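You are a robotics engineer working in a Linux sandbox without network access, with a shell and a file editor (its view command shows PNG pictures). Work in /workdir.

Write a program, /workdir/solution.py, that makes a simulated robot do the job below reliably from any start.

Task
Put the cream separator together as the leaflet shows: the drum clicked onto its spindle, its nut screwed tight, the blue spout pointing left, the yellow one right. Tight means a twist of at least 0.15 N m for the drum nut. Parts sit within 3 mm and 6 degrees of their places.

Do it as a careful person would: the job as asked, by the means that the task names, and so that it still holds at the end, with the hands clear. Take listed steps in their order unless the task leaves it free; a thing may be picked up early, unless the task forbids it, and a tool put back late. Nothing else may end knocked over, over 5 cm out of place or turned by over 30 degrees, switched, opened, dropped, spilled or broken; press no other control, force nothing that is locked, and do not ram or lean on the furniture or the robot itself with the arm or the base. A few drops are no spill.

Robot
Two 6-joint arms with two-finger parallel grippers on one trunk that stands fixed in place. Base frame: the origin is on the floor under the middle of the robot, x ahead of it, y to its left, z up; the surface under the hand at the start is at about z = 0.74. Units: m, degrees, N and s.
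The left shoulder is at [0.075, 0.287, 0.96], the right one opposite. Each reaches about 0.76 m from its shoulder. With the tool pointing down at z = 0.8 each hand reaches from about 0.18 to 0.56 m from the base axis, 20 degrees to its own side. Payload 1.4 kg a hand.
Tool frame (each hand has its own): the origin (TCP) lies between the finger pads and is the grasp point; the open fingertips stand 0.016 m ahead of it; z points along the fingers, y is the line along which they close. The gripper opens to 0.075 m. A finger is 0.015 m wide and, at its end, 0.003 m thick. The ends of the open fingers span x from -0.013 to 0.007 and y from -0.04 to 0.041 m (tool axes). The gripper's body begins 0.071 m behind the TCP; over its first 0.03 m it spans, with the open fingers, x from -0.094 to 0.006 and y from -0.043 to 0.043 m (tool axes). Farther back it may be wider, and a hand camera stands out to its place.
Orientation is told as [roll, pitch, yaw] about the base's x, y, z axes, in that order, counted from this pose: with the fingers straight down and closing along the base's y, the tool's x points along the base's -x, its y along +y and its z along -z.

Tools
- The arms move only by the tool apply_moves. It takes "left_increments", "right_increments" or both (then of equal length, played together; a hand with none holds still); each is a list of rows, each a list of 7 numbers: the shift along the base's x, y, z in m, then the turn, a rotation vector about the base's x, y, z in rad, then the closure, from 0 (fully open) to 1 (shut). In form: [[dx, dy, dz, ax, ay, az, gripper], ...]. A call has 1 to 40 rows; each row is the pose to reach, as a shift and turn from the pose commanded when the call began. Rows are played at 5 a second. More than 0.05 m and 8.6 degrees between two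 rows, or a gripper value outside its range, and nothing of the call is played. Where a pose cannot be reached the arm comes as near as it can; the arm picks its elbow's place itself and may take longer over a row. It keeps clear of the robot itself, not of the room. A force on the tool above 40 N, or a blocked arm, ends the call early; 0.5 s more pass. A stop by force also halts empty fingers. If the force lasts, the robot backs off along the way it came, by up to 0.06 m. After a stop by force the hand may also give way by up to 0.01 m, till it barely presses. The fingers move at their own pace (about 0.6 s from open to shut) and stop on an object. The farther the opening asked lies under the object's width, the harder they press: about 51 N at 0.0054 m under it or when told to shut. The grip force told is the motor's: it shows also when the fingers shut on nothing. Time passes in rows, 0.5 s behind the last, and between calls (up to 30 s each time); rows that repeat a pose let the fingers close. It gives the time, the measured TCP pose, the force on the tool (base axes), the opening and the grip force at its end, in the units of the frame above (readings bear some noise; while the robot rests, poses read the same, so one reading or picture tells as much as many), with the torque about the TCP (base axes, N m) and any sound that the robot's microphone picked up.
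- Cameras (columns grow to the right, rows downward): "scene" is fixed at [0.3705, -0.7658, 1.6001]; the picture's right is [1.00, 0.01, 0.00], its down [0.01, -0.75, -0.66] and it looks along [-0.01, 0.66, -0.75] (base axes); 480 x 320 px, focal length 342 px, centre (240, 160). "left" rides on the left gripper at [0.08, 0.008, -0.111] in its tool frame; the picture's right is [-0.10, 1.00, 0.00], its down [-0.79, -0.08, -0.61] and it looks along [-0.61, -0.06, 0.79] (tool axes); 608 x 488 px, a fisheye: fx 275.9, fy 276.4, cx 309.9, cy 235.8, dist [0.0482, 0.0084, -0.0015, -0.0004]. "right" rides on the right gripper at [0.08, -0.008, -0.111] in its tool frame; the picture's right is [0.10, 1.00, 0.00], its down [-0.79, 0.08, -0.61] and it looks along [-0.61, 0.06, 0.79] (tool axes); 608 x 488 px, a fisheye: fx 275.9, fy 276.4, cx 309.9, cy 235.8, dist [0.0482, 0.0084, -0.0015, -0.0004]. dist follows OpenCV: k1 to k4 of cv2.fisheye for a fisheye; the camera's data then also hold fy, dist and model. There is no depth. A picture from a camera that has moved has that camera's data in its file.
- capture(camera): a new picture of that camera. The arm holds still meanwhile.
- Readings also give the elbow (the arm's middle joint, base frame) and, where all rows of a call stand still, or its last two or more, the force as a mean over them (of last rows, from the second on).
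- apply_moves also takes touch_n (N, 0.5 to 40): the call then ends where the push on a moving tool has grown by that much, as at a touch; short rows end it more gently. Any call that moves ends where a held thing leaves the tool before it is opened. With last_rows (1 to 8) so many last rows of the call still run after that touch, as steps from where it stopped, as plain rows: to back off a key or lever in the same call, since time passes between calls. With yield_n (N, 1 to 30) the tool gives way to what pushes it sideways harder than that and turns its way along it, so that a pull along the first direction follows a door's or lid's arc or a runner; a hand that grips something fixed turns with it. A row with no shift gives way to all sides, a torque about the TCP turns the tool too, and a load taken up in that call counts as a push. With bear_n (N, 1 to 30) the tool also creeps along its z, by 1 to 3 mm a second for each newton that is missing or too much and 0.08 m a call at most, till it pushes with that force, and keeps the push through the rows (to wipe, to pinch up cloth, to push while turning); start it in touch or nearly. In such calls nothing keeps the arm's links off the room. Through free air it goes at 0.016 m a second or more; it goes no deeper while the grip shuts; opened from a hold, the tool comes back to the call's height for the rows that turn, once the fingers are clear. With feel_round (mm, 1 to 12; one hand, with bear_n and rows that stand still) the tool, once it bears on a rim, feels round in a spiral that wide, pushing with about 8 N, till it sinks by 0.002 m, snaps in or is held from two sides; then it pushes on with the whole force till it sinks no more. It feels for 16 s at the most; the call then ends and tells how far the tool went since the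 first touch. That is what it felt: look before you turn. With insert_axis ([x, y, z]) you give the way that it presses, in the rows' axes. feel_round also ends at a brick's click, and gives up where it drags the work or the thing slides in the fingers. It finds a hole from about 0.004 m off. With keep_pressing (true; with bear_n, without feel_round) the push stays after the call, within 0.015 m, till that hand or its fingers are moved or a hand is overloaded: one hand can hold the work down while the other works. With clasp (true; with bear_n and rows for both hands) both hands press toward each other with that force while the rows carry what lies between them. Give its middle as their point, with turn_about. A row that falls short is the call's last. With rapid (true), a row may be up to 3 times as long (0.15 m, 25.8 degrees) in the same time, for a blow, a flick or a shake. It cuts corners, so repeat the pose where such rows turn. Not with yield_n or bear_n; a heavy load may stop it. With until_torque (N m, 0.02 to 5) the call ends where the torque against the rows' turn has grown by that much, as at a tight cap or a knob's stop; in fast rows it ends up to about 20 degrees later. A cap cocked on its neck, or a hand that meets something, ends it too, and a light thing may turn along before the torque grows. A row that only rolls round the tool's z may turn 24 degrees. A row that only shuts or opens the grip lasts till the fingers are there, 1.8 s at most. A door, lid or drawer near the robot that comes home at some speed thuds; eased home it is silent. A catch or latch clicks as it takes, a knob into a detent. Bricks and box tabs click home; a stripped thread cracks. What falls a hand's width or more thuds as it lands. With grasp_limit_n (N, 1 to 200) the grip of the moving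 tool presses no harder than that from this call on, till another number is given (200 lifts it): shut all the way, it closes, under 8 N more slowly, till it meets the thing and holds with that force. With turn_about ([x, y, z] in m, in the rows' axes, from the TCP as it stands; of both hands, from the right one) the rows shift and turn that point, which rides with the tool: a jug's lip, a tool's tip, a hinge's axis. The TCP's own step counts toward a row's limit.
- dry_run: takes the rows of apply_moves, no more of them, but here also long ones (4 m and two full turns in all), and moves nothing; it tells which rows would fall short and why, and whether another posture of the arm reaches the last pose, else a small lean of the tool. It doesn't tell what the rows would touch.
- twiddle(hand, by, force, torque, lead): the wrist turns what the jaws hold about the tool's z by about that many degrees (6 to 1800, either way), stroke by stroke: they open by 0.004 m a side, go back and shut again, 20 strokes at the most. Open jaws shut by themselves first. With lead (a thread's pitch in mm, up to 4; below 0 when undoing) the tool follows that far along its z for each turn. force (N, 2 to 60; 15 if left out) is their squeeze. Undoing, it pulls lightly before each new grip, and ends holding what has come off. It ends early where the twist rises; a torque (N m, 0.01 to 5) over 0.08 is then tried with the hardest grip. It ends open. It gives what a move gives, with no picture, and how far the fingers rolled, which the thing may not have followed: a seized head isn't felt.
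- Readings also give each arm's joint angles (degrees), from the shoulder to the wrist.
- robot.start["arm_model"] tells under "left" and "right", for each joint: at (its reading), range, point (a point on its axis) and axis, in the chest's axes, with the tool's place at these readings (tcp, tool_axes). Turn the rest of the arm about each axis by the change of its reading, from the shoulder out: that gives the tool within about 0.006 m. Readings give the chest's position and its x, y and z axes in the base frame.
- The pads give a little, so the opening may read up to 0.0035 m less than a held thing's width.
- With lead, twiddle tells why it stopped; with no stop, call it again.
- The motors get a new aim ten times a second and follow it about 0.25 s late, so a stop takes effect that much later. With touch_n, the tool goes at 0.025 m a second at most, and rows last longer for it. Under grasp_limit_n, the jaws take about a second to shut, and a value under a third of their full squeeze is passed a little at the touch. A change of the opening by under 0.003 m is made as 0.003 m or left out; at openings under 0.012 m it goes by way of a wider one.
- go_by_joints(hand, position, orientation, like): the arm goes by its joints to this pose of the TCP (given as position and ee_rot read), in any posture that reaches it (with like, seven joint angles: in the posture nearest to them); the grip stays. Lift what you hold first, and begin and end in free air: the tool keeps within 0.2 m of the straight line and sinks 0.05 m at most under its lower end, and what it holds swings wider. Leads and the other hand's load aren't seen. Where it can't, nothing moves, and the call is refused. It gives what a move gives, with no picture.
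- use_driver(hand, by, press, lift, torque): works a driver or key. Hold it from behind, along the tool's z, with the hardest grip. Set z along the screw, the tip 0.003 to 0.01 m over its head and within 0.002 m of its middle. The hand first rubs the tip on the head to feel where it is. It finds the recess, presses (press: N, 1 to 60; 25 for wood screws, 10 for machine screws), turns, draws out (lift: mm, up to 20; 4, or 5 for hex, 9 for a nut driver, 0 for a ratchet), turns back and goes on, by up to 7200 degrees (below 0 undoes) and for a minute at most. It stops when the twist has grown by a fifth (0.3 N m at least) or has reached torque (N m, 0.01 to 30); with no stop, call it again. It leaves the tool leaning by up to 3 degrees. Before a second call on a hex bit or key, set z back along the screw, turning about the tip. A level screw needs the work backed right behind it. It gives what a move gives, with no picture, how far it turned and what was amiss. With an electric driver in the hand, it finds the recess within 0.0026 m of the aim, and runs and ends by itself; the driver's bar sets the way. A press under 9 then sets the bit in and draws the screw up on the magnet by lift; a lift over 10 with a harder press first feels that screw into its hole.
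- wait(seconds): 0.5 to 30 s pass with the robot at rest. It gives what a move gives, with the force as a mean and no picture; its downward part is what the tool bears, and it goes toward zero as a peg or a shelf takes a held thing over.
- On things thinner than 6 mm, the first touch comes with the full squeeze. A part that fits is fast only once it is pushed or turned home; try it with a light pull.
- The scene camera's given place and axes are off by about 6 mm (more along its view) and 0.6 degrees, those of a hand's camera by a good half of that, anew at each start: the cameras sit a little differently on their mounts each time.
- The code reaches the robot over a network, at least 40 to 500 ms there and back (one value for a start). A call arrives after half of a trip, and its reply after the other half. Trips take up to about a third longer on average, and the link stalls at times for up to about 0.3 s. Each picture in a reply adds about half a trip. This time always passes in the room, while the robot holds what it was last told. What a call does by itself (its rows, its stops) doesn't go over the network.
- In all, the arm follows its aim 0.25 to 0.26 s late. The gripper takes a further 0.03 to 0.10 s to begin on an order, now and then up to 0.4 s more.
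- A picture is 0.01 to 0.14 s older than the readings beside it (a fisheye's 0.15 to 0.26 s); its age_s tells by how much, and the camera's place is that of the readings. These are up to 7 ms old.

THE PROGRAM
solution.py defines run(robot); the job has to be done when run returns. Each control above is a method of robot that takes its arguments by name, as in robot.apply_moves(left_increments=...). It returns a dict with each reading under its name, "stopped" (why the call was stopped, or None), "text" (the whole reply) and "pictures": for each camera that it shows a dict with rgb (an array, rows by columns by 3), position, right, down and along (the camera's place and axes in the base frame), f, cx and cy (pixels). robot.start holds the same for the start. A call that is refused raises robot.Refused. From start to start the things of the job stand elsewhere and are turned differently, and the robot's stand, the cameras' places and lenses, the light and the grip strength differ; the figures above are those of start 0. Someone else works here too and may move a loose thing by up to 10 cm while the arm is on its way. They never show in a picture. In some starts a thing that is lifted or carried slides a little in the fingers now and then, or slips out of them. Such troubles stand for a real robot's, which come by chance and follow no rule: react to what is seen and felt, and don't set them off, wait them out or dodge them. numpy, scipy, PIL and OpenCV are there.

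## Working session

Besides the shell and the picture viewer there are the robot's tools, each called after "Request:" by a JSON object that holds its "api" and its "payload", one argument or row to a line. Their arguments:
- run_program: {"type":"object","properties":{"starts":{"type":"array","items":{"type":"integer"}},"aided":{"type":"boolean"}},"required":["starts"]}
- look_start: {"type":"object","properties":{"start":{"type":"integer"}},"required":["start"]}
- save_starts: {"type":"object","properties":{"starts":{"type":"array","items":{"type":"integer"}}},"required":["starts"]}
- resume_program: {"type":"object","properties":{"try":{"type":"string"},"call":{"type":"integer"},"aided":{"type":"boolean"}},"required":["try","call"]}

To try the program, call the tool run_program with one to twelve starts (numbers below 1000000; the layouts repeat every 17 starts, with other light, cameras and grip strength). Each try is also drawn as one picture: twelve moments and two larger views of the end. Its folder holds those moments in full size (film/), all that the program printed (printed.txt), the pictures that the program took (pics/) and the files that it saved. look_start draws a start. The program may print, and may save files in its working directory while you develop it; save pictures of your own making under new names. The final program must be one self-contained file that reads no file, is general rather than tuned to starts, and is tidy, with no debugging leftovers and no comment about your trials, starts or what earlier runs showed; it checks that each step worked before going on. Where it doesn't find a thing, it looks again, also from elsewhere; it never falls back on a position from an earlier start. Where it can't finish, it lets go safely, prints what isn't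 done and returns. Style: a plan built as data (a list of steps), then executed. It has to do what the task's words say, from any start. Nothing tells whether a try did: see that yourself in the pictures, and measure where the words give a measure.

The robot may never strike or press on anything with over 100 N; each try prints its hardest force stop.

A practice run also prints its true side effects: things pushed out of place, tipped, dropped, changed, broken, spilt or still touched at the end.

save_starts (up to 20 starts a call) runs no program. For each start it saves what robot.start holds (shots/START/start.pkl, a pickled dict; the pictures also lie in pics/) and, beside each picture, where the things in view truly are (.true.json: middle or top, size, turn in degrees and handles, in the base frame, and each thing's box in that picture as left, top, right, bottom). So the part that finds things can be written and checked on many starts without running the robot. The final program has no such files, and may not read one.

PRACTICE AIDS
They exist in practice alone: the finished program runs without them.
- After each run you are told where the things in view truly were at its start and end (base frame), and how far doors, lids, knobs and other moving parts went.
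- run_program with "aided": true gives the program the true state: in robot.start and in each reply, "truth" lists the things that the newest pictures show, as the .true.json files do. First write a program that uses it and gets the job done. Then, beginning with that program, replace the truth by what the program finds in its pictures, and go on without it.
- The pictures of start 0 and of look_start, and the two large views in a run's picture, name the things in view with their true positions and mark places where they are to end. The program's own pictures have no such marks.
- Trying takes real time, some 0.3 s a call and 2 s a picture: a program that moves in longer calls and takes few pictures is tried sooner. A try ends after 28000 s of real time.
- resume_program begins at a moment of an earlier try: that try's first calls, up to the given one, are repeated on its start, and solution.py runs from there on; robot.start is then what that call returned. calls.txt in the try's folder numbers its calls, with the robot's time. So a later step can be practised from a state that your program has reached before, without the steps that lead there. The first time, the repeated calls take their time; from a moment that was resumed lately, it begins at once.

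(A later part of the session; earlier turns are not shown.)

```bash
cd /workdir && cat src/i_job.py
```

```text
# ---------------------------------------------------------------- the job


@dataclass(frozen=True)
class Part:
    """A part to fit, in mm: its foot's height over the table when seated, and lifts above that seat."""

    kind: str
    seat: float
    clear: float  # the lift at which it passes over all that is built so far
    gates: tuple  # the lifts at which a snug fit begins
    bore: float = 0  # the height of those fits in the part
    drop: float = 0  # the lift at which the fingers let go
    aim: float = 0.7  # how exactly it is aimed
    mass: float = 0.03  # in kg
    yaw: float = 0
    finish: str = None  # what makes it fast


SKIM = Part("skim spout", 87.3, clear=102, gates=(12.5, 5.5), aim=1, yaw=90)
CREAM = Part("cream spout", 131.3, clear=58, gates=(5.5,), aim=1, yaw=-90)
CHAMBER = Part("float chamber", 175.3, clear=22, gates=(5.5,), aim=1)
FLOAT = Part("milk float", 184, clear=39, gates=(6.3,), drop=1.5, aim=1)
TANK = Part("milk tank", 205.2, clear=24, gates=(6.5,), aim=1, mass=0.2)
PLAN = [
    ("fit", Part("drum bottom", 89, clear=24, gates=(10.3,), drop=1, mass=0.2, finish="click")),
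    *[("fit", Part("cone disc", 105.3 + 3.5 * i, clear=82 - 3.5 * i, gates=(55.7 - 3.5 * i, 41.2 - 3.5 * i), bore=16,
                   drop=max(9 - 3.5 * i, 2))) for i in range(6)],
    ("fit", Part("top disc", 126.3, clear=61, gates=(34.7, 20.2), bore=16, drop=2)),
    ("fit", Part("drum hood", 105.3, clear=84, gates=(16.7,), bore=55)),
    ("fit", Part("drum nut", 163.3, clear=26, gates=(13.7,), finish="screw")),
    *[("keep_in_reach", part) for part in (FLOAT, CREAM, CHAMBER, TANK)],
    ("fit", SKIM),
    ("fit", CREAM),
    ("aim", SKIM),
    ("aim", CREAM),
    ("fit", CHAMBER),
    ("fit", FLOAT),
    ("fit", TANK),
    ("fit", Part("tank stopper", 213.2, clear=31, gates=(17.8,), aim=1, finish="plug")),
    ("aim", SKIM),
    ("aim", CREAM),
]
THREAD_PITCH = 1.5
TIGHT = 0.3
PUSHES = (15, 20, 25, 30, 35)
TRIES = 8
IN_REACH = np.minimum(*(norm(GRID - shoulder(hand)[:2]) for hand in SIDE)) < 0.8
# Where the left hand looks from first, as x, y, z, yaw and pitch; the right one mirrors it.
VIEWS = [(0.27, 0.30, 1.0, 0, 0), (0.22, 0.12, 0.99, -15, 0), (0.36, 0.2, 1.0, -70, 10), (0.33, 0.12, 0.97, 30, 0), (0.30, 0.0, 0.97, -20, 10),
         (0.44, 0.02, 1.0, -55, 22), (0.50, 0.22, 1.0, -15, 22), (0.48, 0.44, 1.0, 10, 22), (0.30, 0.48, 0.99, 35, 5)]
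VIEW_OFFSETS = [(0, 0, 0, 0, 0), (-0.03, 0.03, 0.01, 8, 5), (-0.02, -0.02, -0.01, -8, 8)]
PARKED = (0.22, 0.52, 1.03, 55, 15)
SEARCH_ORDER = [SPOUTS + ("milk tank", "float chamber", "top disc", "milk float"),
                ("cone disc", "drum hood", "drum bottom", "tank stopper", "drum nut")]


def mirrored(hand, view):
    x, y, z, yaw, pitch = view
    return frame([x, y * SIDE[hand], z], pointing(yaw * DEG * SIDE[hand], pitch * DEG))


def leaning(thing):
    """How a thing rests with one side on the board's edge, as a tilt and its origin's height."""
    tilt = np.arctan2(BOARD - TABLE, 1.6 * thing.body.radius)
    return tilt, TABLE + thing.body.radius * np.sin(tilt)


def usual_rests(thing):
    """How a thing may rest before anyone has touched it."""
    if thing.kind in ON_PEGS:
        return [(0, PEG_SEAT)]
    if thing.kind == "tank stopper":
        return [(0, BOARD)]
    if thing.kind == "drum nut":
        return [(0, TABLE), (0, BOARD), leaning(thing)]
    return [(tilt, TABLE + height) for tilt, height in thing.body.rests()
            if tilt == 0 or thing.kind == "drum bottom" and 100 * DEG < tilt < 130 * DEG]


def all_rests(thing):
    """Every way in which a thing may have come to lie."""
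    return sorted({*usual_rests(thing), leaning(thing),
                   *((tilt, floor + height) for floor in (TABLE, BOARD) for tilt, height in thing.body.rests())})


class Job:
    def __init__(self, robot):
        self.rig = Rig(robot, ["base"] + [part.kind for action, part in PLAN if action == "fit"])
        self.room = Room()
        self.troubles = Trouble, robot.Refused, np.linalg.LinAlgError
        self.parked = set()
        self.shunned = {hand: [] for hand in SIDE}
        self.grasp = self.hand = None

    @property
    def belief(self):
        return self.rig.belief

    @property
    def planner(self):
        return Planner(self.belief, self.room, self.shunned)

    def seat_of(self, part, lift=0, spin=np.eye(4)):
        base = self.belief.one("base").pose
        return base @ frame((part.seat + lift) * MM * Z, turn(part.yaw * DEG * Z)) @ spin

    def lifted(self, thing, part):
        """How many millimetres a thing is over its seat."""
        return (self.belief.where(thing) - self.seat_of(part))[2, 3] / MM

    def on_stack(self, thing):
        return norm((self.belief.where(thing) - self.belief.one("base").pose)[:2, 3]) < 30 * MM

    # ---- seeing

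    def survey(self):
        """Looks over the table with both hands, from other places if need be, and finds everything."""
        rig = self.rig
        for hand in SIDE:
            rig.anchor(hand)
        rig.move("right", [joints_for("right", mirrored("right", PARKED))], BRISK)
        for offset in VIEW_OFFSETS:
            pictures = []
            for hand in SIDE:
                for view in VIEWS:
                    rig.move(hand, [joints_for(hand, mirrored(hand, np.add(view, offset)))], BRISK)
                    pictures.append(rig.picture(hand))
                rig.move(hand, [joints_for(hand, mirrored(hand, PARKED))], BRISK)
                self.parked.add(hand)
            try:
                self.chart(pictures)
                break
            except Trouble as trouble:
                print(f"Looking again: {trouble}")
                rig.belief, self.room = Belief([thing.kind for thing in self.belief.things]), Room()
                rig.take(rig.reply)
        else:
            raise Trouble("the separator's base and peg board were not found")
        for thing in self.belief.things:
            if thing.pose is None:
                self.search(thing)

    def chart(self, pictures):
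        """Finds the base, the table and the parts in the pictures of a survey."""
        readings = self.belief.readings
        belief = self.rig.belief = find_base(self.belief, pictures)
        self.room.map_table(belief, pictures)
        for kinds in SEARCH_ORDER:
            allowed = (self.room.to_edge > 0) & IN_REACH & ((self.room.to_tall > 0) | (kinds is SEARCH_ORDER[0]))
            for kind in kinds:
                for thing in belief.all(kind):
                    locate(belief, pictures, thing, usual_rests(thing), allowed)
            sweep(belief, pictures, sorted(belief.known(), key=lambda thing: -thing.body.radius))
            self.room.map_table(belief, pictures)
        self.room.map_board(belief)
        belief.follow(readings)

    def look(self, hand, wanted=None):
        """Takes a picture and fits all that it shows; gives the things that fit. A held one may have slid."""
        belief, fitting = self.belief, set()
        picture = self.picture = self.rig.picture(hand)
        belief.attend(picture)
        belief.see_fingers(picture)
        for thing in sorted(belief.known(), key=lambda thing: (thing.kind != "base", -thing.body.radius)):
            if thing.kind != "base":
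                belief.loosen(thing, spread(0.3, 0.3, 0.4, 0.4) if thing.holder else spread(0.1, 0.02, 0.02, 0.05))
            quality = belief.see(picture, thing) or 0
            for slide in (3, 7) if thing.holder == hand else ():
                if quality < 0.55:
                    belief.slide(thing, slide)
                    quality = belief.see(picture, thing) or 0
            if quality < LEAST_QUALITY and not thing.holder and not thing.fitted:
                if thing is wanted or not thing.faint and in_plain_view(belief, picture, thing):
                    belief.loosen(thing, spread(3, 1.5, 2, 4))
                    quality, thing.missed = belief.see(picture, thing) or 0, True
            if quality >= LEAST_QUALITY:
                fitting.add(thing)
                thing.missed = False
        return fitting

    def confirm(self, hand, thing):
        if thing not in self.look(hand, thing):
            raise Trouble(f"the {thing.kind} is not where it was")

    def views_of(self, place):
        """Hands and tool poses to look at a place from, the nearest first."""
        views = [(hand, shifted(mirrored(hand, view), height * Z)) for hand in SIDE for view in VIEWS for height in (0, 0.07)]
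        views = [(hand, tool) for hand, tool in views
                 if self.planner.room_left(hand, joints_for(hand, tool)) > 3 * DEG and self.planner.clearance(
                     hand, joints_for(hand, tool[None]), gripper_balls(OPEN), self.belief.bodies())[0] > 25 * MM]
        views = [view for i, view in enumerate(views) if not i or norm((view[1] - views[i - 1][1])[:2, 3]) > MM]
        return sorted(views, key=lambda view: norm(place - carry(view[1], np.array([-0.06, 0, 0.22]))))

    def search(self, thing, part=None):
        """Looks for a thing round where it was last, then on the whole table; with its part given, on the stack too."""
        belief, pictures = self.belief, []
        last = belief.one("base").pose[:3, 3] if thing.pose is None else carry(thing.pose, thing.middle)
        views, thing.pose = self.views_of(last), None
        for some, within in ((views[:3], 0.15), (views[3:6], 0.3), (views[6:], 2)):
            for hand, tool in sorted(some, key=lambda view: view[0] != self.hand):
                self.rig.set_opening(hand, OPEN)
                self.travel(hand, tool)
                self.look(hand)
                pictures.append(self.picture)
            readings = belief.readings
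            allowed = (self.room.to_edge > 0) & IN_REACH & (norm(GRID - last[:2]) < within)
            found = locate(belief, pictures, thing, all_rests(thing), allowed)
            if part and not found:
                found = locate_over(belief, pictures, thing, self.seat_of(part), part.clear * MM)
            if found:
                sweep(belief, pictures, [thing])
            belief.follow(readings)
            if found:
                thing.missed, thing.faint = False, norm(carry(thing.pose, thing.middle) - last) < 4 * MM
                return

    def doubted(self):
        return [thing for thing in self.belief.known() if thing.missed and not thing.fitted and not thing.holder]

    def find_lost(self, thing, part):
        """Looks for all that has gone from its place; this thing has to be found."""
        for other in self.doubted() + [thing] * (thing.pose is None):
            self.search(other, part if other is thing else None)
        if thing.pose is None:
            raise Trouble(f"the {thing.kind} was not found")

    # ---- moving

    def park(self, hand):
        if hand not in self.parked:
            self.go(hand, mirrored(hand, PARKED))
            self.parked.add(hand)

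    def travel(self, hand, tool, beyond=None):
        """Goes to a tool pose with the other arm out of the way."""
        self.park(OTHER[hand])
        self.parked.discard(hand)
        self.go(hand, tool, beyond)

    def go(self, hand, tool, beyond=None):
        """Takes a clear path to a tool pose, if the robot finds it in reach, and the pose beyond it too."""
        self.hand, further = hand, [] if beyond is None else [self.belief.joints_to(hand, beyond)]
        for path, _ in zip(self.planner.paths(hand, tool), range(4)):
            postures = [self.belief.joints_to(hand, pose) for pose in tool_at(hand, path)]
            if self.rig.reaches(hand, postures + further):
                self.rig.move(hand, postures, BRISK)
                if self.belief.held(hand):
                    self.belief.slide(self.belief.held(hand), 1)
                return
        raise Trouble(f"the {hand} arm finds no clear way")

    def rise(self, hand, height):
        self.rig.glide(hand, shifted(self.belief.tool(hand), height * Z))

    # ---- handling

    def approach(self, thing, grasp):
        """Brings the open fingers over a grasp, and looks."""
        if not grasp:
            raise Trouble(f"the {thing.kind} can't be gripped where it is")
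        hand, tool, self.grasp = grasp.hand, thing.pose @ grasp.pose, grasp
        self.shunned[hand].append(tool)
        self.rig.set_opening(hand, grasp.grip.opening * MM)
        self.travel(hand, self.planner.hover(hand, tool, max(50 * MM, TABLE + 95 * MM - tool[2, 3])), tool)
        self.confirm(hand, thing)

    def straddle(self, thing, grasp):
        """Lowers the open fingers round a thing."""
        rig, hand = self.rig, grasp.hand
        rig.glide(hand, shifted(thing.pose @ grasp.pose, NEAR * Z))
        self.confirm(hand, thing)
        rig.glide(hand, thing.pose @ grasp.pose, SLOW)
        for _ in range(2):
            tool = self.belief.tool(hand)[:3, 3]
            if norm(shift := (thing.pose @ grasp.pose)[:3, 3] - tool) > 1.2 * MM:
                rig.nudge(hand, tool, shift)

    def take(self, thing, grasp):
        """Grips a thing where it stands."""
        self.approach(thing, grasp)
        if any(norm((other.pose - thing.pose)[:2, 3]) < 0.3 for other in self.doubted()):
            raise Trouble("something nearby has moved")
        self.straddle(thing, grasp)
        self.rig.set_opening(grasp.hand, 0)
        if not self.holds(grasp.hand):
            thing.missed = True
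            raise Trouble(f"the fingers did not close on the {thing.kind}")
        self.shunned[grasp.hand].pop()
        self.belief.suppose(thing, thing.pose, spread(1.5, 1.5, 2.5, 2.5), grasp.hand)

    def holds(self, hand):
        width = self.grasp.grip.width * MM
        return max(width - 5 * MM, 0.5 * MM) < self.rig.width(hand) < width + 4 * MM

    def lift(self, thing, part):
        """Lifts a held thing straight off the stack or its peg, or from the table and out from under what is over it."""
        hand, pose = thing.holder, self.belief.where(thing)
        self.rig.servos[hand].mass = part.mass
        height = carry(pose, thing.body.skin(8 * MM))[:, 2].min() - TABLE
        if self.on_stack(thing):
            self.rise(hand, max(part.clear - self.lifted(thing, part), 5) * MM)
        elif self.room.beside_board(pose[:3, 3]) < 0:
            self.rise(hand, max(LIFT + 18 * MM - height, 5 * MM))
        elif height < LIFT / 2:
            tool = self.belief.tool(hand)
            ways = shifted(tool, NEAR * Z), self.planner.hover(hand, tool, LIFT)
            self.rig.move(hand, [self.belief.joints_to(hand, way) for way in ways], CALM)
        self.confirm(hand, thing)

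    def let_go(self, hand, thing, rests_at, rise, doubt=2):
        """Opens the fingers and takes the hand away upward."""
        self.rig.set_opening(hand, self.rig.width(hand) + PLAY + 1.5 * MM)
        self.belief.suppose(thing, rests_at, spread(doubt, doubt, doubt, 3))
        self.rig.servos[hand].mass = 0
        self.rise(hand, rise)

    def set_down(self, thing, stages):
        """Puts a held thing on the table, at the first of these poses that the hand can reach."""
        hand = thing.holder
        stages = (self.planner.best_spin(thing, stage, LIFT, self.rig.width(hand) + PLAY) for stage in stages)
        stage = next((stage for stage in stages if stage is not None), None)
        if stage is None:
            raise Trouble(f"the {thing.kind} can't be put down as it is held")
        self.travel(hand, shifted(stage, LIFT * Z) @ inverse(thing.pose), stage @ inverse(thing.pose))
        self.confirm(hand, thing)
        self.rig.glide(hand, shifted(stage, 6 * MM * Z) @ inverse(thing.pose))
        self.rig.glide(hand, shifted(stage, -2 * MM * Z) @ inverse(thing.pose), SLOW, free=False)
        self.let_go(hand, thing, self.belief.where(thing), LIFT)
        self.confirm(hand, thing)

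    def fetch(self, thing, part):
        """Gets a thing into a hand that can fit it, with a change of grip on the table if need be."""
        for _ in range(3):
            self.take(thing, self.planner.transfer(thing, self.seat_of(part, part.drop), (part.clear - part.drop) * MM))
            self.lift(thing, part)
            if self.grasp.stage is None:
                return
            self.set_down(thing, chain([self.grasp.stage], self.planner.stages(thing)))
        raise Trouble(f"no good grip on the {thing.kind} was found")

    # ---- fitting

    def pass_gate(self, thing, part, lift, rubs):
        """Lowers a held part a little way into a snug fit, rubbing it about by these reaches; True if it went in."""
        rig, hand, bore = self.rig, thing.holder, part.bore * MM * Z
        gate = carry(self.seat_of(part, lift), bore)

        def point():
            return carry(self.belief.where(thing), bore)

        for _ in range(3):
            miss = point() + rig.sinking(hand, point(), (point() - gate)[2])[1] - gate
            if norm(miss) < part.aim * MM:
                break
            rig.move(hand, [rig.joints(hand) + rig.swing(hand, point(), -miss)], SLOW)
        rig.move(hand, [rig.joints(hand) + rig.sinking(hand, point(), (point() - gate)[2] + 7 * MM)[0]], SLOW, free=False)
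        for reach in (*rubs, None):
            if (point() - gate)[2] < -3.2 * MM:
                return True
            if reach:
                rig.rub(hand, point(), gate - point(), reach * MM)
        return False

    def insert(self, thing, part):
        """Lowers a held part onto the stack."""
        rig, hand = self.rig, thing.holder
        low = self.seat_of(part, part.drop)
        goal = self.planner.best_spin(thing, low, (part.clear - part.drop) * MM, rig.width(hand) + PLAY)
        if goal is None:
            raise Trouble(f"the {thing.kind} can't be fitted as it is held")

        def tool(lift):
            return self.seat_of(part, lift, inverse(low) @ goal) @ inverse(thing.pose)

        self.shunned[hand].append(tool(part.drop))
        rig.sounds = ""
        self.travel(hand, tool(part.clear), tool(part.drop))
        self.confirm(hand, thing)
        for gate in part.gates:
            for attempt in range(3):
                if attempt or self.lifted(thing, part) > gate + 11:
                    rig.glide(hand, tool(gate + 8))
                    self.confirm(hand, thing)
                if self.pass_gate(thing, part, gate, (2.5, 4) if part.aim < 1 else (1.5,) * (attempt == 2)):
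                    break
            else:
                raise Trouble(f"the {thing.kind} does not go in")
        if self.lifted(thing, part) > part.drop + 1.5 or part.kind in SPOUTS:
            rig.glide(hand, tool(part.drop - 1), CALM, free=False)
        self.shunned[hand].pop()

    def seated(self, thing, part):
        error = difference(self.belief.where(thing), self.seat_of(part))
        return norm(error[:3]) < 2.5 * MM and angle_between(self.belief.where(thing)[:3, 2], Z) < 3 * DEG

    def release(self, thing, part):
        """Lets a part go on the stack, and checks that it sits in its place."""
        hand, turned = self.hand, heading(self.belief.where(thing)[:, 0]) - heading(self.seat_of(part)[:, 0])
        self.let_go(hand, thing, self.seat_of(part, 0, frame(rotation=turn(turned * Z))), (part.clear - part.drop) * MM, 0.7)
        if part.finish:
            return
        self.confirm(hand, thing)
        if not self.seated(thing, part):
            thing.missed = True
            raise Trouble(f"the {thing.kind} does not sit right")

    def upright_tool(self, thing, part, lift):
        """The tool pose at which a held thing stands on the stack's axis at this lift, turned as it is."""
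        turned = heading(self.belief.where(thing)[:, 0]) - heading(self.seat_of(part)[:, 0])
        return self.seat_of(part, lift, frame(rotation=turn(turned * Z))) @ inverse(thing.pose)

    def push(self, thing, part, force):
        self.rig.press(thing.holder, self.upright_tool(thing, part, max(self.lifted(thing, part) - 4, 0)), force)

    def click(self, thing, part):
        """Presses the drum home, with a steeper grip if the hand leans too far to push."""
        if "snap" not in self.rig.sounds and angle_between(self.belief.tool(thing.holder)[:3, 2], -Z) > 32 * DEG:
            self.let_go(thing.holder, thing, self.belief.where(thing), LIFT)
            self.confirm(self.hand, thing)
            self.take(thing, self.planner.steepest(thing))
        for force in PUSHES[1:]:
            if "snap" not in self.rig.sounds:
                self.push(thing, part, force)
        if "snap" not in self.rig.sounds:
            raise Trouble("the drum does not click")

    def plug(self, thing, part):
        """Pushes the stopper ever harder, till it is down and goes no farther."""
        for force in PUSHES:
            before = self.lifted(thing, part)
            self.push(thing, part, force)
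            if before - 1 < self.lifted(thing, part) < 3:
                break
        self.confirm(thing.holder, thing)
        if self.lifted(thing, part) > 4:
            raise Trouble("the stopper does not go home")

    def screw(self, thing, part):
        """Runs the nut down stroke by stroke with a light grip, and tightens it in short turns with a firm one."""
        rig, hand = self.rig, thing.holder

        def carried(tool, angles, sink=0):
            return [nudged(tool, np.r_[0, 0, -sink, 0, 0, angle], self.seat_of(part)[:3, 3]) for angle in angles]

        def grip(pitch):
            pad = self.seat_of(part, self.lifted(thing, part) + 13)[:3, 3]
            rotation = pointing(heading(pad - shoulder(hand)), pitch)
            return frame(pad - rotation @ PAD, rotation)

        def arc(tool):
            return self.planner.longest_arc(hand, tool, self.seat_of(part)[:3, 3])

        start = self.belief.tool(hand)
        rig.wind(hand, carried(start, np.linspace(0, max(arc(start)[0], -90 * DEG), 14), 2 * MM))
        self.belief.suppose(thing, self.seat_of(part, np.clip(self.lifted(thing, part), 0, 10)), spread(0.3, 1.5, 1, 0.1))
        pitch = max(np.arange(15, 50, 5) * DEG, key=lambda pitch: min(np.ptp(arc(grip(pitch))), 170 * DEG) - 0.7 * pitch)
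        last, first = arc(grip(pitch))
        for stroke in range(int(10 * 2 * np.pi / max(first - last, 60 * DEG))):
            rig.set_opening(hand, 44 * MM)
            tools = carried(grip(pitch), np.linspace(last if stroke else wrap(heading(-self.belief.tool(hand)[:3, 0]) - heading(-grip(pitch)[:3, 0])), first, 12))
            rig.move(hand, [self.belief.joints_to(hand, tool) for tool in tools], BRISK)
            self.confirm(hand, thing)
            near = self.lifted(thing, part) < 1
            rig.set_opening(hand, 0, 30 if near else 14)
            tools = carried(self.belief.tool(hand), np.linspace(0, last - first, int((first - last) / (7 * DEG)) + 2), 2 * MM)
            rows = 2 if near else len(tools)
            for row in range(0, len(tools) - 1, rows):
                if rig.wind(hand, tools[row:row + rows + 1]) > TIGHT and near:
                    return
            sunk = min(THREAD_PITCH * (first - last) / (2 * np.pi), self.lifted(thing, part))
            thing.pose = shifted(thing.pose, -sunk * MM * Z)
            self.belief.loosen(thing, spread(0.1, 0.4, 0.5, 0))
        raise Trouble("the nut does not come tight")

    def assemble(self, thing, part):
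        """Puts a thing in its place."""
        if not thing.holder:
            self.find_lost(thing, part)
            if self.seated(thing, part) and not part.finish:
                return
            self.fetch(thing, part)
        self.insert(thing, part)
        if part.finish:
            getattr(self, part.finish)(thing, part)
        self.release(thing, part)

    def put_aside(self, thing, part):
        """Moves a thing to a free place if the stack will be in the way when its turn comes."""
        if thing.holder:
            self.set_down(thing, self.planner.stages(thing))
        self.find_lost(thing, part)
        seats = {step.kind: self.seat_of(step) for action, step in PLAN[:PLAN.index(("fit", part))] if action == "fit"}
        later = [body for other in self.belief.known() if other is not thing
                 for body in other.bodies(other.pose if other.fitted else seats.get(other.kind, other.pose))]
        grasp = self.planner.transfer(thing, self.seat_of(part, part.drop), (part.clear - part.drop) * MM, later)
        if grasp and grasp.stage is not None:
            self.take(thing, grasp)
            self.lift(thing, part)
            self.set_down(thing, chain([grasp.stage], self.planner.stages(thing)))

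    def swing(self, thing, part):
        """Looks at a spout's nozzle from close by; if it is off its direction, swings it there between the fingers."""
        rig, grasp = self.rig, self.planner.fork(thing)
        self.approach(thing, grasp)
        for _ in range(4):
            self.belief.suppose(thing, find_yaw(self.belief, [self.picture], thing), spread(0.5, 0.5, 0.5, 2))
            self.confirm(grasp.hand, thing)
            if abs(difference(thing.pose, self.seat_of(part))[5]) < 2.5 * DEG:
                return
            self.straddle(thing, grasp)
            rig.set_opening(grasp.hand, (grasp.grip.width + 1) * MM)
            goal = aim = self.seat_of(part) @ grasp.pose
            for _ in range(4):
                rig.glide(grasp.hand, aim, SLOW, free=False)
                short = (goal - self.belief.tool(grasp.hand))[:3, 3] @ goal[:3, 1]
                if abs(short) < MM:
                    break
                aim = shifted(aim, np.clip(short, -6 * MM, 6 * MM) * goal[:3, 1])
            self.let_go(grasp.hand, thing, self.seat_of(part), LIFT)
            self.look(grasp.hand)
        raise Trouble(f"the {thing.kind} does not point its way")

    def recover(self, thing, part, regrip):
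        """Gets the hand clear after a trouble, with the thing if it still has it."""
        hand = self.hand
        if thing.holder and not self.holds(hand):
            self.belief.suppose(thing, self.belief.where(thing), spread(5, 5, 5, 5))
            self.rig.servos[hand].mass, thing.missed = 0, True
        if thing.holder:
            self.lift(thing, part)
            if regrip:
                self.set_down(thing, self.planner.stages(thing))
        elif hand and hand not in self.parked:
            if self.rig.closure[hand] == 1:
                self.rig.set_opening(hand, self.rig.width(hand) + 1.5 * PLAY)
            if self.planner.cramped(hand):
                self.rise(hand, LIFT)

    def persist(self, work, thing, part):
        """Does a piece of work, trying anew after each trouble."""
        for attempt in range(TRIES):
            try:
                if attempt:
                    self.recover(thing, part, regrip=attempt % 2 == 0)
                work(thing, part)
                self.shunned = {hand: [] for hand in SIDE}
                return
            except self.troubles as trouble:
                print(f"{part.kind}: {trouble}")
        raise Trouble(f"the {part.kind} failed {TRIES} times")

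    # ---- the plan's actions

    def fit(self, part):
        thing = min((thing for thing in self.belief.all(part.kind) if not thing.fitted), key=lambda thing: thing.pose is None)
        self.persist(self.assemble, thing, part)
        thing.fitted = True

    def keep_in_reach(self, part):
        self.persist(self.put_aside, self.belief.one(part.kind), part)

    def aim(self, part):
        self.persist(self.swing, self.belief.one(part.kind), part)

    def withdraw(self):
        """Puts down what is still held and takes both hands clear."""
        for hand in sorted(SIDE, key=lambda hand: hand != self.hand):
            thing = self.belief.held(hand)
            with suppress(*self.troubles):
                if thing and self.holds(hand):
                    self.set_down(thing, self.planner.stages(thing))
            with suppress(*self.troubles):
                if thing and thing.holder:
                    self.unload(thing)
            with suppress(*self.troubles):
                self.park(hand)

    def unload(self, thing):
        """Lowers a held thing straight onto whatever is under it and lets it go."""
        hand, bodies = thing.holder, self.belief.bodies(but=thing)
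        skin = carry(self.belief.where(thing), thing.body.skin(8 * MM))
        depth = next(depth for depth in np.arange(0, 1, 2 * MM) if self.room.gap(skin - (depth + 2 * MM) * Z, bodies).min() < 0)
        with suppress(*self.troubles):
            self.rise(hand, -depth)
        self.let_go(hand, thing, self.belief.where(thing), LIFT)


def run(robot):
    job, steps = Job(robot), list(PLAN)
    try:
        job.survey()
        while steps:
            action, part = steps[0]
            getattr(job, action)(part)
            steps.pop(0)
        print("The separator is assembled.")
    except job.troubles as trouble:
        print(f"Stopped: {trouble}. Not done: " + ", ".join(f"{action} the {part.kind}" for action, part in steps))
    finally:
        job.withdraw()
```

```bash
cd /workdir && cat src/h_planning.py
```

```text
# ---------------------------------------------------------------- planning


@dataclass(frozen=True)
class Grip:
    """A way to pinch a part, in mm: across its axis (radius 0), by its wall, or by the two faces of a flange."""

    radius: float
    heights: tuple
    width: float
    opening: float
    cost: float = 0.0
    flange: bool = False


GRIPS = {
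    "drum bottom": [Grip(0, (48, 57, 66), 13.2, 30), Grip(0, (2.5, 0.5), 56, 70, 0.5), Grip(21, (8.2,), 16.3, 32, 0.6, True)],
    "cone disc": [Grip(0, (1, 2.5, 4), 56, 72)],
    "top disc": [Grip(0, (1, 2.5, 4), 56, 72)],
    "drum hood": [Grip(0, (18, 24), 66, 75)],
    "drum nut": [Grip(0, (9, 11, 13), 30, 45)],
    "skim spout": [Grip(53.4, (34, 38), 3.2, 21)],
    "cream spout": [Grip(53.4, (32, 38), 3.2, 21)],
    "float chamber": [Grip(53.5, (20, 24), 3, 21)],
    "milk float": [Grip(0, (11, 13, 15, 17), 56, 69)],
    "milk tank": [Grip(83.4, (80, 85), 3.5, 21)],
    "tank stopper": [Grip(0, (108, 112), 21.2, 39)],
}
NOZZLE_GRIP = Grip(0, (), 17, 35)
PAD = np.array([-1, 0, 8]) * MM
PLAY = 10 * MM
NEAR, LIFT = 14 * MM, 40 * MM
STAGING_COST = 1.8
SAFE_HEIGHT = TABLE + 110 * MM
SPINS = np.array([frame(rotation=rotation) for rotation in about(2, np.arange(36) * 10 * DEG)])
GRIPPER_BODY = np.array([[x, y, z] for z in (-71, -101) for x in (6.4, -94) for y in (-46, 46)]) * MM
GRIPPER_BALLS = np.array([[-44, 0, -125, 44], [-44, 0, -165, 46], [56, 0, -125, 18], [25, 0, -125, 18],
                          [84, 0, -122, 25]]) * MM
WHOLE_HAND = np.array([0, 0, -40, 70]) * MM


@lru_cache(None)
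def gripper_balls(opening):
    """Balls that cover the gripper with some margin, as rows of centre and radius in the tool frame."""
    blocks = [(finger, margin) for wedge, counts, margin in zip(FINGER_WEDGES, ((6, 4, 2), (5, 5, 2), (2, 6, 2)), (0, 1, 2))
              for finger in both_fingers(solid(wedge, counts), opening)] + [(solid(GRIPPER_BODY, (2, 7, 6)), 2)]
    return np.vstack([np.c_[points, np.full(len(points), margin * MM)] for points, margin in blocks] + [GRIPPER_BALLS])


def arm_balls(hand, postures, riding):
    """Centres and radii of the balls of an arm, with those that ride on its tool, for an array of postures."""
    tools, points, _ = linkage(hand, postures)
    forearm = [points[:, 3] + share * (points[:, 2] - points[:, 3]) for share in (0, 0.25, 0.5, 0.75, 1)]
    centres = riding[:, :3] @ tools[:, :3, :3].transpose(0, 2, 1) + tools[:, None, :3, 3]
    return np.hstack([centres, np.stack(forearm, 1)]), np.r_[riding[:, 3], [50 * MM] * 5]


@lru_cache(None)
def grasps(kind, grip):
    """Tool poses in the part's frame that fit this grip, at every tilt about the closing line, and their costs."""
    body, poses, costs = SHAPES[kind][0], [], []
    finger = np.vstack([solid(wedge, (12, 8, 2)) for wedge in FINGER_WEDGES[:2]])
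    by_wall = grip.radius and not grip.flange
    balls = gripper_balls(grip.width * MM + (PLAY if by_wall else 3 * MM))
    for rank, height in enumerate(grip.heights):
        for tilt in (np.arange(-30, 31, 15) if grip.flange else np.arange(-170, 181, 10)) * DEG:
            for yaw in (0, np.pi) if grip.radius else (0,):
                rotation = turn(-90 * DEG * grip.flange * X) @ pointing(yaw, tilt)
                pose = frame(np.array([0, grip.radius, height]) * MM - rotation @ PAD, rotation)
                if by_wall:
                    inside = carry(pose, finger)
                    inside = inside[inside[:, 2] < body.height, 0]
                    pose = shifted(pose, -(inside.min() + inside.max()) / 2 * X)
                if (body.gap(carry(pose, balls[:, :3])) - balls[:, 3]).min() > 0:
                    poses.append(pose)
                    costs.append(grip.cost + 0.12 * rank + 1.5 * np.tanh(((tilt - 12 * DEG) / (55 * DEG)) ** 2))
    return np.array(poses), np.array(costs)


def squared(pose):
    """The pose spun about its own axis so that its y is level; upright poses stay as they are."""
    axis = pose[:3, 2]
    if abs(axis[2]) > 0.995:
        return pose
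    level_y = unit(np.cross(Z, axis))
    return frame(pose[:3, 3], np.stack([np.cross(level_y, axis), level_y, axis], 1))


@dataclass
class Grasp:
    """Which hand takes a thing, with the tool's pose in the thing's frame, and where it is to go from there."""

    cost: float
    hand: str
    grip: Grip
    pose: np.ndarray
    stage: np.ndarray = None


class Planner:
    """Grasps and paths. Postures here are true joint angles, not readings."""

    def __init__(self, belief, room, shunned):
        self.belief, self.room, self.shunned = belief, room, shunned

    def posture(self, hand):
        return joints_for(hand, self.belief.tool(hand))

    def room_left(self, hand, postures):
        return joint_room(self.belief.read_as(hand, postures))

    def riding(self, hand):
        """The balls of the gripper as it is now, and of what it holds."""
        balls, thing = [gripper_balls(round(self.belief.readings[hand].width, 3))], self.belief.held(hand)
        for shape, pose in thing.bodies(thing.pose) if thing else ():
            points = carry(pose, shape.skin(max(8 * MM, shape.reach / 5)))
            balls.append(np.c_[points, np.zeros(len(points))])
        return np.vstack(balls)

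    def gaps(self, hand, postures, riding, bodies):
        """For each posture, how far each of the arm's balls is from the room and these bodies."""
        centres, radii = arm_balls(hand, postures, riding)
        return self.room.gap(centres.reshape(-1, 3), bodies).reshape(centres.shape[:2]) - radii

    def clearance(self, hand, postures, riding, bodies):
        """How far the arm is from the room and these bodies, and from its stand as the robot itself reckons it."""
        centres, radii = arm_balls(hand, self.belief.read_as(hand, postures), riding)
        to_stand = stand_gap(centres) - radii - 3 * MM
        return np.minimum(self.gaps(hand, postures, riding, bodies).min(1), to_stand.min(1))

    def stance_costs(self, hand, tools, opening, bodies, rise):
        """What it costs to come straight down by rise to each tool pose: infinite if it can't be done."""
        shape, tools = tools.shape[:-2], tools.reshape(-1, 4, 4)
        low, high = joints_for(hand, tools), joints_for(hand, frame(rise * Z) @ tools)
        room = np.minimum(self.room_left(hand, low), self.room_left(hand, high))
        some = np.flatnonzero((room > 4 * DEG) & (tools[:, 2, 2] < 0.3) & (np.abs(high - low).max(1) < 50 * DEG))
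        clear = np.full(len(tools), np.inf)
        for share in (0, 0.3, 0.65, 1):
            postures = joints_for(hand, frame(share * rise * Z) @ tools[some])
            found = self.clearance(hand, postures, gripper_balls(round(opening, 3)), bodies)
            clear[some] = np.minimum(clear[some], found)
            some, found = some[found > 0.5 * MM], found[found > 0.5 * MM]
        costs = np.full(len(tools), np.inf)
        costs[some] = (np.maximum(1 - clear[some] / (4 * MM), 0) ** 2 + np.maximum(1 - found / (14 * MM), 0) ** 2
                       + 2 * np.maximum(1 - room[some] / (20 * DEG), 0) ** 2
                       + 0.4 * ((low[some, 4] - np.pi / 2) / (45 * DEG)) ** 2 + 0.15 * (low[some, 5] / (90 * DEG)) ** 2
                       + np.maximum(1 - (low[some, 2] - 25 * DEG) / (50 * DEG), 0) ** 2
                       + np.maximum(low[some, 0] / (15 * DEG) - 3.5, 0) ** 2)
        eyes = (frame(LIFT * Z) @ tools @ MOUNT[hand])[:, :3, 3]
        costs += behind_stand(eyes, tools[:, :3, 3] - 15 * MM * Z)
        for tool in self.shunned[hand]:
            costs += 1.5 * np.maximum(1 - strides(np.stack(np.broadcast_arrays(tools, tool), 1))[:, 0] / 0.12, 0)
        return costs.reshape(shape)

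    def options(self, thing, pose, others, rise=None, useful=None):
        """For each hand and grip, the costs by spin and grasp of taking the thing at this pose among other bodies.

        With rise, they are those of bringing it down there by so much and letting go.
        """
        bodies, table = others + thing.bodies(pose), {}
        for hand in SIDE:
            for grip in GRIPS[thing.kind]:
                local, _ = grasps(thing.kind, grip)
                some = np.isfinite(useful[hand, grip]).any(0) if useful else np.ones(len(local), bool)
                opening = min(grip.width * MM + PLAY, OPEN) if rise else grip.opening * MM
                table[hand, grip] = np.full((len(SPINS), len(local)), np.inf)
                table[hand, grip][:, some] = self.stance_costs(hand, pose @ SPINS[:, None] @ local[some], opening, bodies, rise or LIFT)
        return table

    @staticmethod
    def match(thing, taking, leaving):
        """The best grasp that serves at both ends; a part without a nozzle may arrive at any spin."""
        best = None
        for (hand, grip), costs in taking.items():
            local, own = grasps(thing.kind, grip)
            costs = costs + own + (leaving[hand, grip] if thing.kind in SPOUTS else leaving[hand, grip].min(0))
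            spin, which = np.unravel_index(costs.argmin(), costs.shape)
            if costs[spin, which] < (best.cost if best else np.inf):
                best = Grasp(costs[spin, which], hand, grip, SPINS[spin] @ local[which])
        return best

    def stages(self, thing):
        """Poses on free parts of the table at which the thing could be put down to be gripped anew."""
        places = level(TABLE + 13 * MM)
        free = self.room.gap(places + 40 * MM * Z, self.belief.bodies(but=thing)) > 40 * MM
        free &= (self.room.to_edge.ravel() > thing.body.reach + 20 * MM) & (self.room.beside_board(places) > thing.body.reach + 5 * MM)
        for other in self.belief.known():
            if other is not thing and not other.holder:
                free &= norm((places - carry(other.pose, other.middle))[:, :2]) > other.body.reach + thing.body.reach + 10 * MM
        places = places[free & (places[:, 0] > 0.24)]
        awkward = np.minimum(*(np.abs(norm((places - shoulder(hand))[:, :2]) - 0.38) for hand in SIDE))
        awkward += 0.25 * norm(places - self.belief.where(thing)[:3, 3])
        rests = [rest for rest in thing.body.rests() if rest[0] == 0 or thing.kind in ("drum bottom", "tank stopper") and rest[0] > 80 * DEG]
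        for i in leaders(places, -awkward, 0.07, 8):
            for tilt, height in rests[thing.kind == "tank stopper":]:
                for yaw in RANDOM.permutation(8) * 45 * DEG if tilt or thing.kind in SPOUTS else (0,):
                    rotation = turn(yaw * Z) @ turn(tilt * Y)
                    pose = frame([*(places[i] - rotation @ thing.middle)[:2], TABLE + height], rotation)
                    skin = np.vstack([carry(place, shape.skin(10 * MM)) for shape, place in thing.bodies(pose)])
                    skin[:, 2] = np.maximum(skin[:, 2], TABLE + 9 * MM)
                    if self.room.gap(skin, self.belief.bodies(but=thing)).min() > 8 * MM:
                        yield pose

    def steepest(self, thing):
        """The grasp that best lets a hand push an upright thing down."""
        table = self.options(thing, thing.pose, self.belief.bodies(but=thing))
        return self.match(thing, {(hand, grip): costs + 8 * (1 + grasps(thing.kind, grip)[0][:, 2, 2])
                                  for (hand, grip), costs in table.items()}, table)

    def fork(self, thing):
        """The grasp that best puts the fingers on either side of a spout's nozzle."""
        pad = carry(NOZZLE.place, 0.9 * NOZZLE.height * Z)
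        rotations = [turn(roll * DEG * X) @ pointing(yaw * DEG, pitch * DEG)
                     for roll in (0, -25, 25) for yaw in (0, 180) for pitch in range(-60, 61, 15)]
        poses = np.array([frame(pad - rotation @ PAD, rotation) for rotation in rotations])
        opening, bodies = NOZZLE_GRIP.opening * MM, self.belief.bodies()
        costs = {hand: self.stance_costs(hand, thing.pose @ poses, opening, bodies, LIFT) + np.abs(poses[:, 2, 1])
                 for hand in SIDE}
        hand = min(SIDE, key=lambda hand: costs[hand].min())
        if np.isfinite(costs[hand].min()):
            return Grasp(costs[hand].min(), hand, NOZZLE_GRIP, poses[costs[hand].argmin()])

    def transfer(self, thing, goal, rise, later=None):
        """The best grasp to bring a thing to its goal, directly or by way of a stage on the table.

        With later, the bodies as they will stand by then, only the way to a stage is taken now.
        """
        start, now = thing.pose if thing.kind in SPOUTS else squared(thing.pose), self.belief.bodies(but=thing)
        here, leaving = self.options(thing, start, now), self.options(thing, goal, later or now, rise)
        best, found = self.match(thing, self.options(thing, start, later) if later else here, leaving), 0
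        for stage in self.stages(thing) if not best or best.cost > STAGING_COST + (1 if later else 2) else ():
            first = self.match(thing, here, self.options(thing, stage, now, LIFT, here))
            second = first and self.match(thing, self.options(thing, stage, later or now, useful=leaving), leaving)
            if second:
                first.cost, first.stage = max(first.cost, second.cost) + 0.1 * second.cost + STAGING_COST, stage
                best, found = first if not best or first.cost < best.cost else best, found + 1
            if found >= 8:
                break
        if best:
            best.pose = inverse(thing.pose) @ start @ best.pose
        return best

    def best_spin(self, thing, goal, rise, opening):
        """The goal, spun about its axis to where the hand that holds the thing gets there best."""
        goals = goal @ (SPINS[:1] if thing.kind in SPOUTS else SPINS)
        bodies = self.belief.bodies(but=thing)
        costs = self.stance_costs(thing.holder, goals @ inverse(thing.pose), opening, bodies, rise)
        return goals[costs.argmin()] if np.isfinite(costs.min()) else None

    def cramped(self, hand):
        """Whether the hand is close to anything."""
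        return self.clearance(hand, self.posture(hand)[None], self.riding(hand), self.belief.bodies())[0] < 10 * MM

    def longest_arc(self, hand, tool, centre):
        """The widest span of turns about the upright through centre that the tool can make, as its two ends."""
        angles = np.arange(-24, 25) * 5 * DEG
        postures = joints_for(hand, np.array([nudged(tool, np.r_[np.zeros(5), angle], centre) for angle in angles]))
        good = (self.room_left(hand, postures) > 8 * DEG) & (postures[:, 2] > 55 * DEG) & (np.abs(postures[:, 5]) < 95 * DEG)
        good &= self.clearance(hand, postures, GRIPPER_BALLS, self.belief.bodies()) > 10 * MM
        back, forth = (np.cumprod(side).sum() for side in (good[24::-1], good[24:]))
        return -5 * DEG * max(back - 1, 0), 5 * DEG * max(forth - 1, 0)

    def hover(self, hand, tool, height):
        """A pose about so high over another, moved aside if something is close to the hand or its load on the way."""
        riding, bodies = self.riding(hand), self.belief.bodies(but=self.belief.held(hand))
        asides = np.vstack([np.zeros(3)] + [about(2, np.arange(8) * 45 * DEG) @ X * reach * MM for reach in (20, 45, 75)])
        asides = np.vstack([asides, asides + (LIFT - height) * Z]) if height > LIFT else asides
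        costs = 4 * norm(asides)
        for share in (0.25, 0.5, 0.75, 1):
            postures = joints_for(hand, np.array([shifted(tool, NEAR * Z + share * (aside + (height - NEAR) * Z)) for aside in asides]))
            costs += np.maximum(1 - self.clearance(hand, postures, riding, bodies) / (share * 20 * MM), 0) ** 2
            costs += np.maximum(1 - self.room_left(hand, postures) / (4 * DEG), 0) * 20
        return shifted(tool, asides[costs.argmin()] + height * Z)

    def judge(self, hand, paths, riding):
        """Lengths of paths, costs for going close or low, and how much clearer they are than they must be."""
        centres, radii = arm_balls(hand, paths.reshape(-1, 6), riding)
        bodies = self.belief.bodies(but=self.belief.held(hand))
        clear = self.clearance(hand, paths.reshape(-1, 6), riding, bodies).reshape(paths.shape[:2])
        others, other_radii = arm_balls(OTHER[hand], self.posture(OTHER[hand])[None], np.vstack([GRIPPER_BALLS, WHOLE_HAND]))
        apart = norm(centres[:, ::6, None] - others) - radii[::6, None] - other_radii
        clear = np.minimum(clear, apart.min((1, 2)).reshape(clear.shape))
        low, tools = (centres[..., 2] - radii).min(1).reshape(clear.shape), tool_at(hand, paths)
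        steps = strides(tools)
        along = np.c_[np.zeros(len(paths)), steps.cumsum(1)]

        def funnel(values, most, slope, from_start, to_end):
            return np.minimum(most, np.minimum(values[:, :1] + slope * from_start, values[:, -1:] + slope * to_end))

        ends = along, along[:, -1:] - along
        floor = funnel(low, SAFE_HEIGHT, 2, *(norm((tools - tools[:, [i]])[..., :2, 3]) for i in (0, -1)))
        room = self.room_left(hand, paths)
        cramped = np.maximum(funnel(room, 6 * DEG, 1, *ends) - room, 0)
        pain = ((np.maximum(funnel(clear, 25 * MM, 0.4, *ends) - clear, 0) / (3.5 * MM)) ** 2
                + (np.maximum(floor - low, 0) / (14 * MM)) ** 2 + (cramped / (0.5 * DEG)) ** 2)
        spare = np.minimum(clear - funnel(clear - 2 * MM, 9 * MM, 0.08, *ends), 0.1 * (3 * DEG - cramped))
        return along[:, -1], np.sum((pain[:, 1:] + pain[:, :-1]) / 2 * steps, axis=1), spare.min(1)

    def paths(self, hand, tool):
        """Clear paths to a tool pose, as their postures after the start.

        Three poses on the way are shifted about till the path is good. Most trials are judged by a
        few of the balls only; those that a full check finds too close are added to them.
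        """
        start, riding = self.belief.tool(hand), self.riding(hand)
        ends, bodies = joints_for(hand, np.array([start, tool])), self.belief.bodies(but=self.belief.held(hand))
        watched = (riding[:, 3] > 10 * MM) | (RANDOM.random(len(riding)) < 0.12)

        def corners(twists):
            first, last = (joints_for(hand, np.array([nudged(pose, twist, pose[:3, 3]) for twist in twists[:, i]]))
                           for pose, i in ((start, 0), (tool, 2)))
            middle = [nudged(pose, twist, pose[:3, 3]) for pose, twist in zip(tool_at(hand, (first + last) / 2), twists[:, 1])]
            return np.stack(np.broadcast_arrays(ends[0], first, joints_for(hand, np.array(middle)), last, ends[1]), 1)

        def sampled(vias):
            legs = strides(tool_at(hand, vias))[:, None] + 1e-9
            marks = legs.sum(2, keepdims=True) * np.sin(np.linspace(0, np.pi / 2, 41))[:, None] ** 2
            return ends[0] + np.clip((marks - legs.cumsum(2)) / legs + 1, 0, 1) @ np.diff(vias, axis=1)

        def watch(path):
            gaps = self.gaps(hand, path, riding, bodies)[:, :len(riding)]
            watched[gaps.argmin(1)[gaps.min(1) < 20 * MM]] = True

        watch(ends)
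        twists = np.zeros((32, 3, 6))
        twists[..., 2] = [(a, b, c) for a in (0, 0.03, 0.07, 0.12) for b in (0, 0.05) for c in (0, 0.03, 0.07, 0.12)]
        seeds = twists
        for attempt in range(120):
            vias = corners(twists)
            lengths, pains, spares = self.judge(hand, sampled(vias), riding[watched])
            order, allowed = np.argsort(lengths + pains + (spares < 0)), 0.03 * 1.25**attempt
            if spares[order[0]] > 0 and pains[order[0]] < allowed:
                path = subdivided(hand, vias[order[0]], 10 * MM)
                _, pain, spare = self.judge(hand, path[None], riding)
                if spare[0] > 0 and pain[0] < 2 * allowed:
                    yield path[1:]
                    order = order[::-1]
                watch(path)
            sizes = RANDOM.choice([0, 0, 0.3, 1, 2.5], (21, 3, 1)) * ([20 * MM] * 3 + [5 * DEG] * 3)
            varied = np.repeat(twists[order[:3]], 7, 0) + sizes * RANDOM.normal(size=(21, 3, 6))
            twists = np.vstack([twists[order[:3]], varied, RANDOM.permutation(seeds)[:4]])
```

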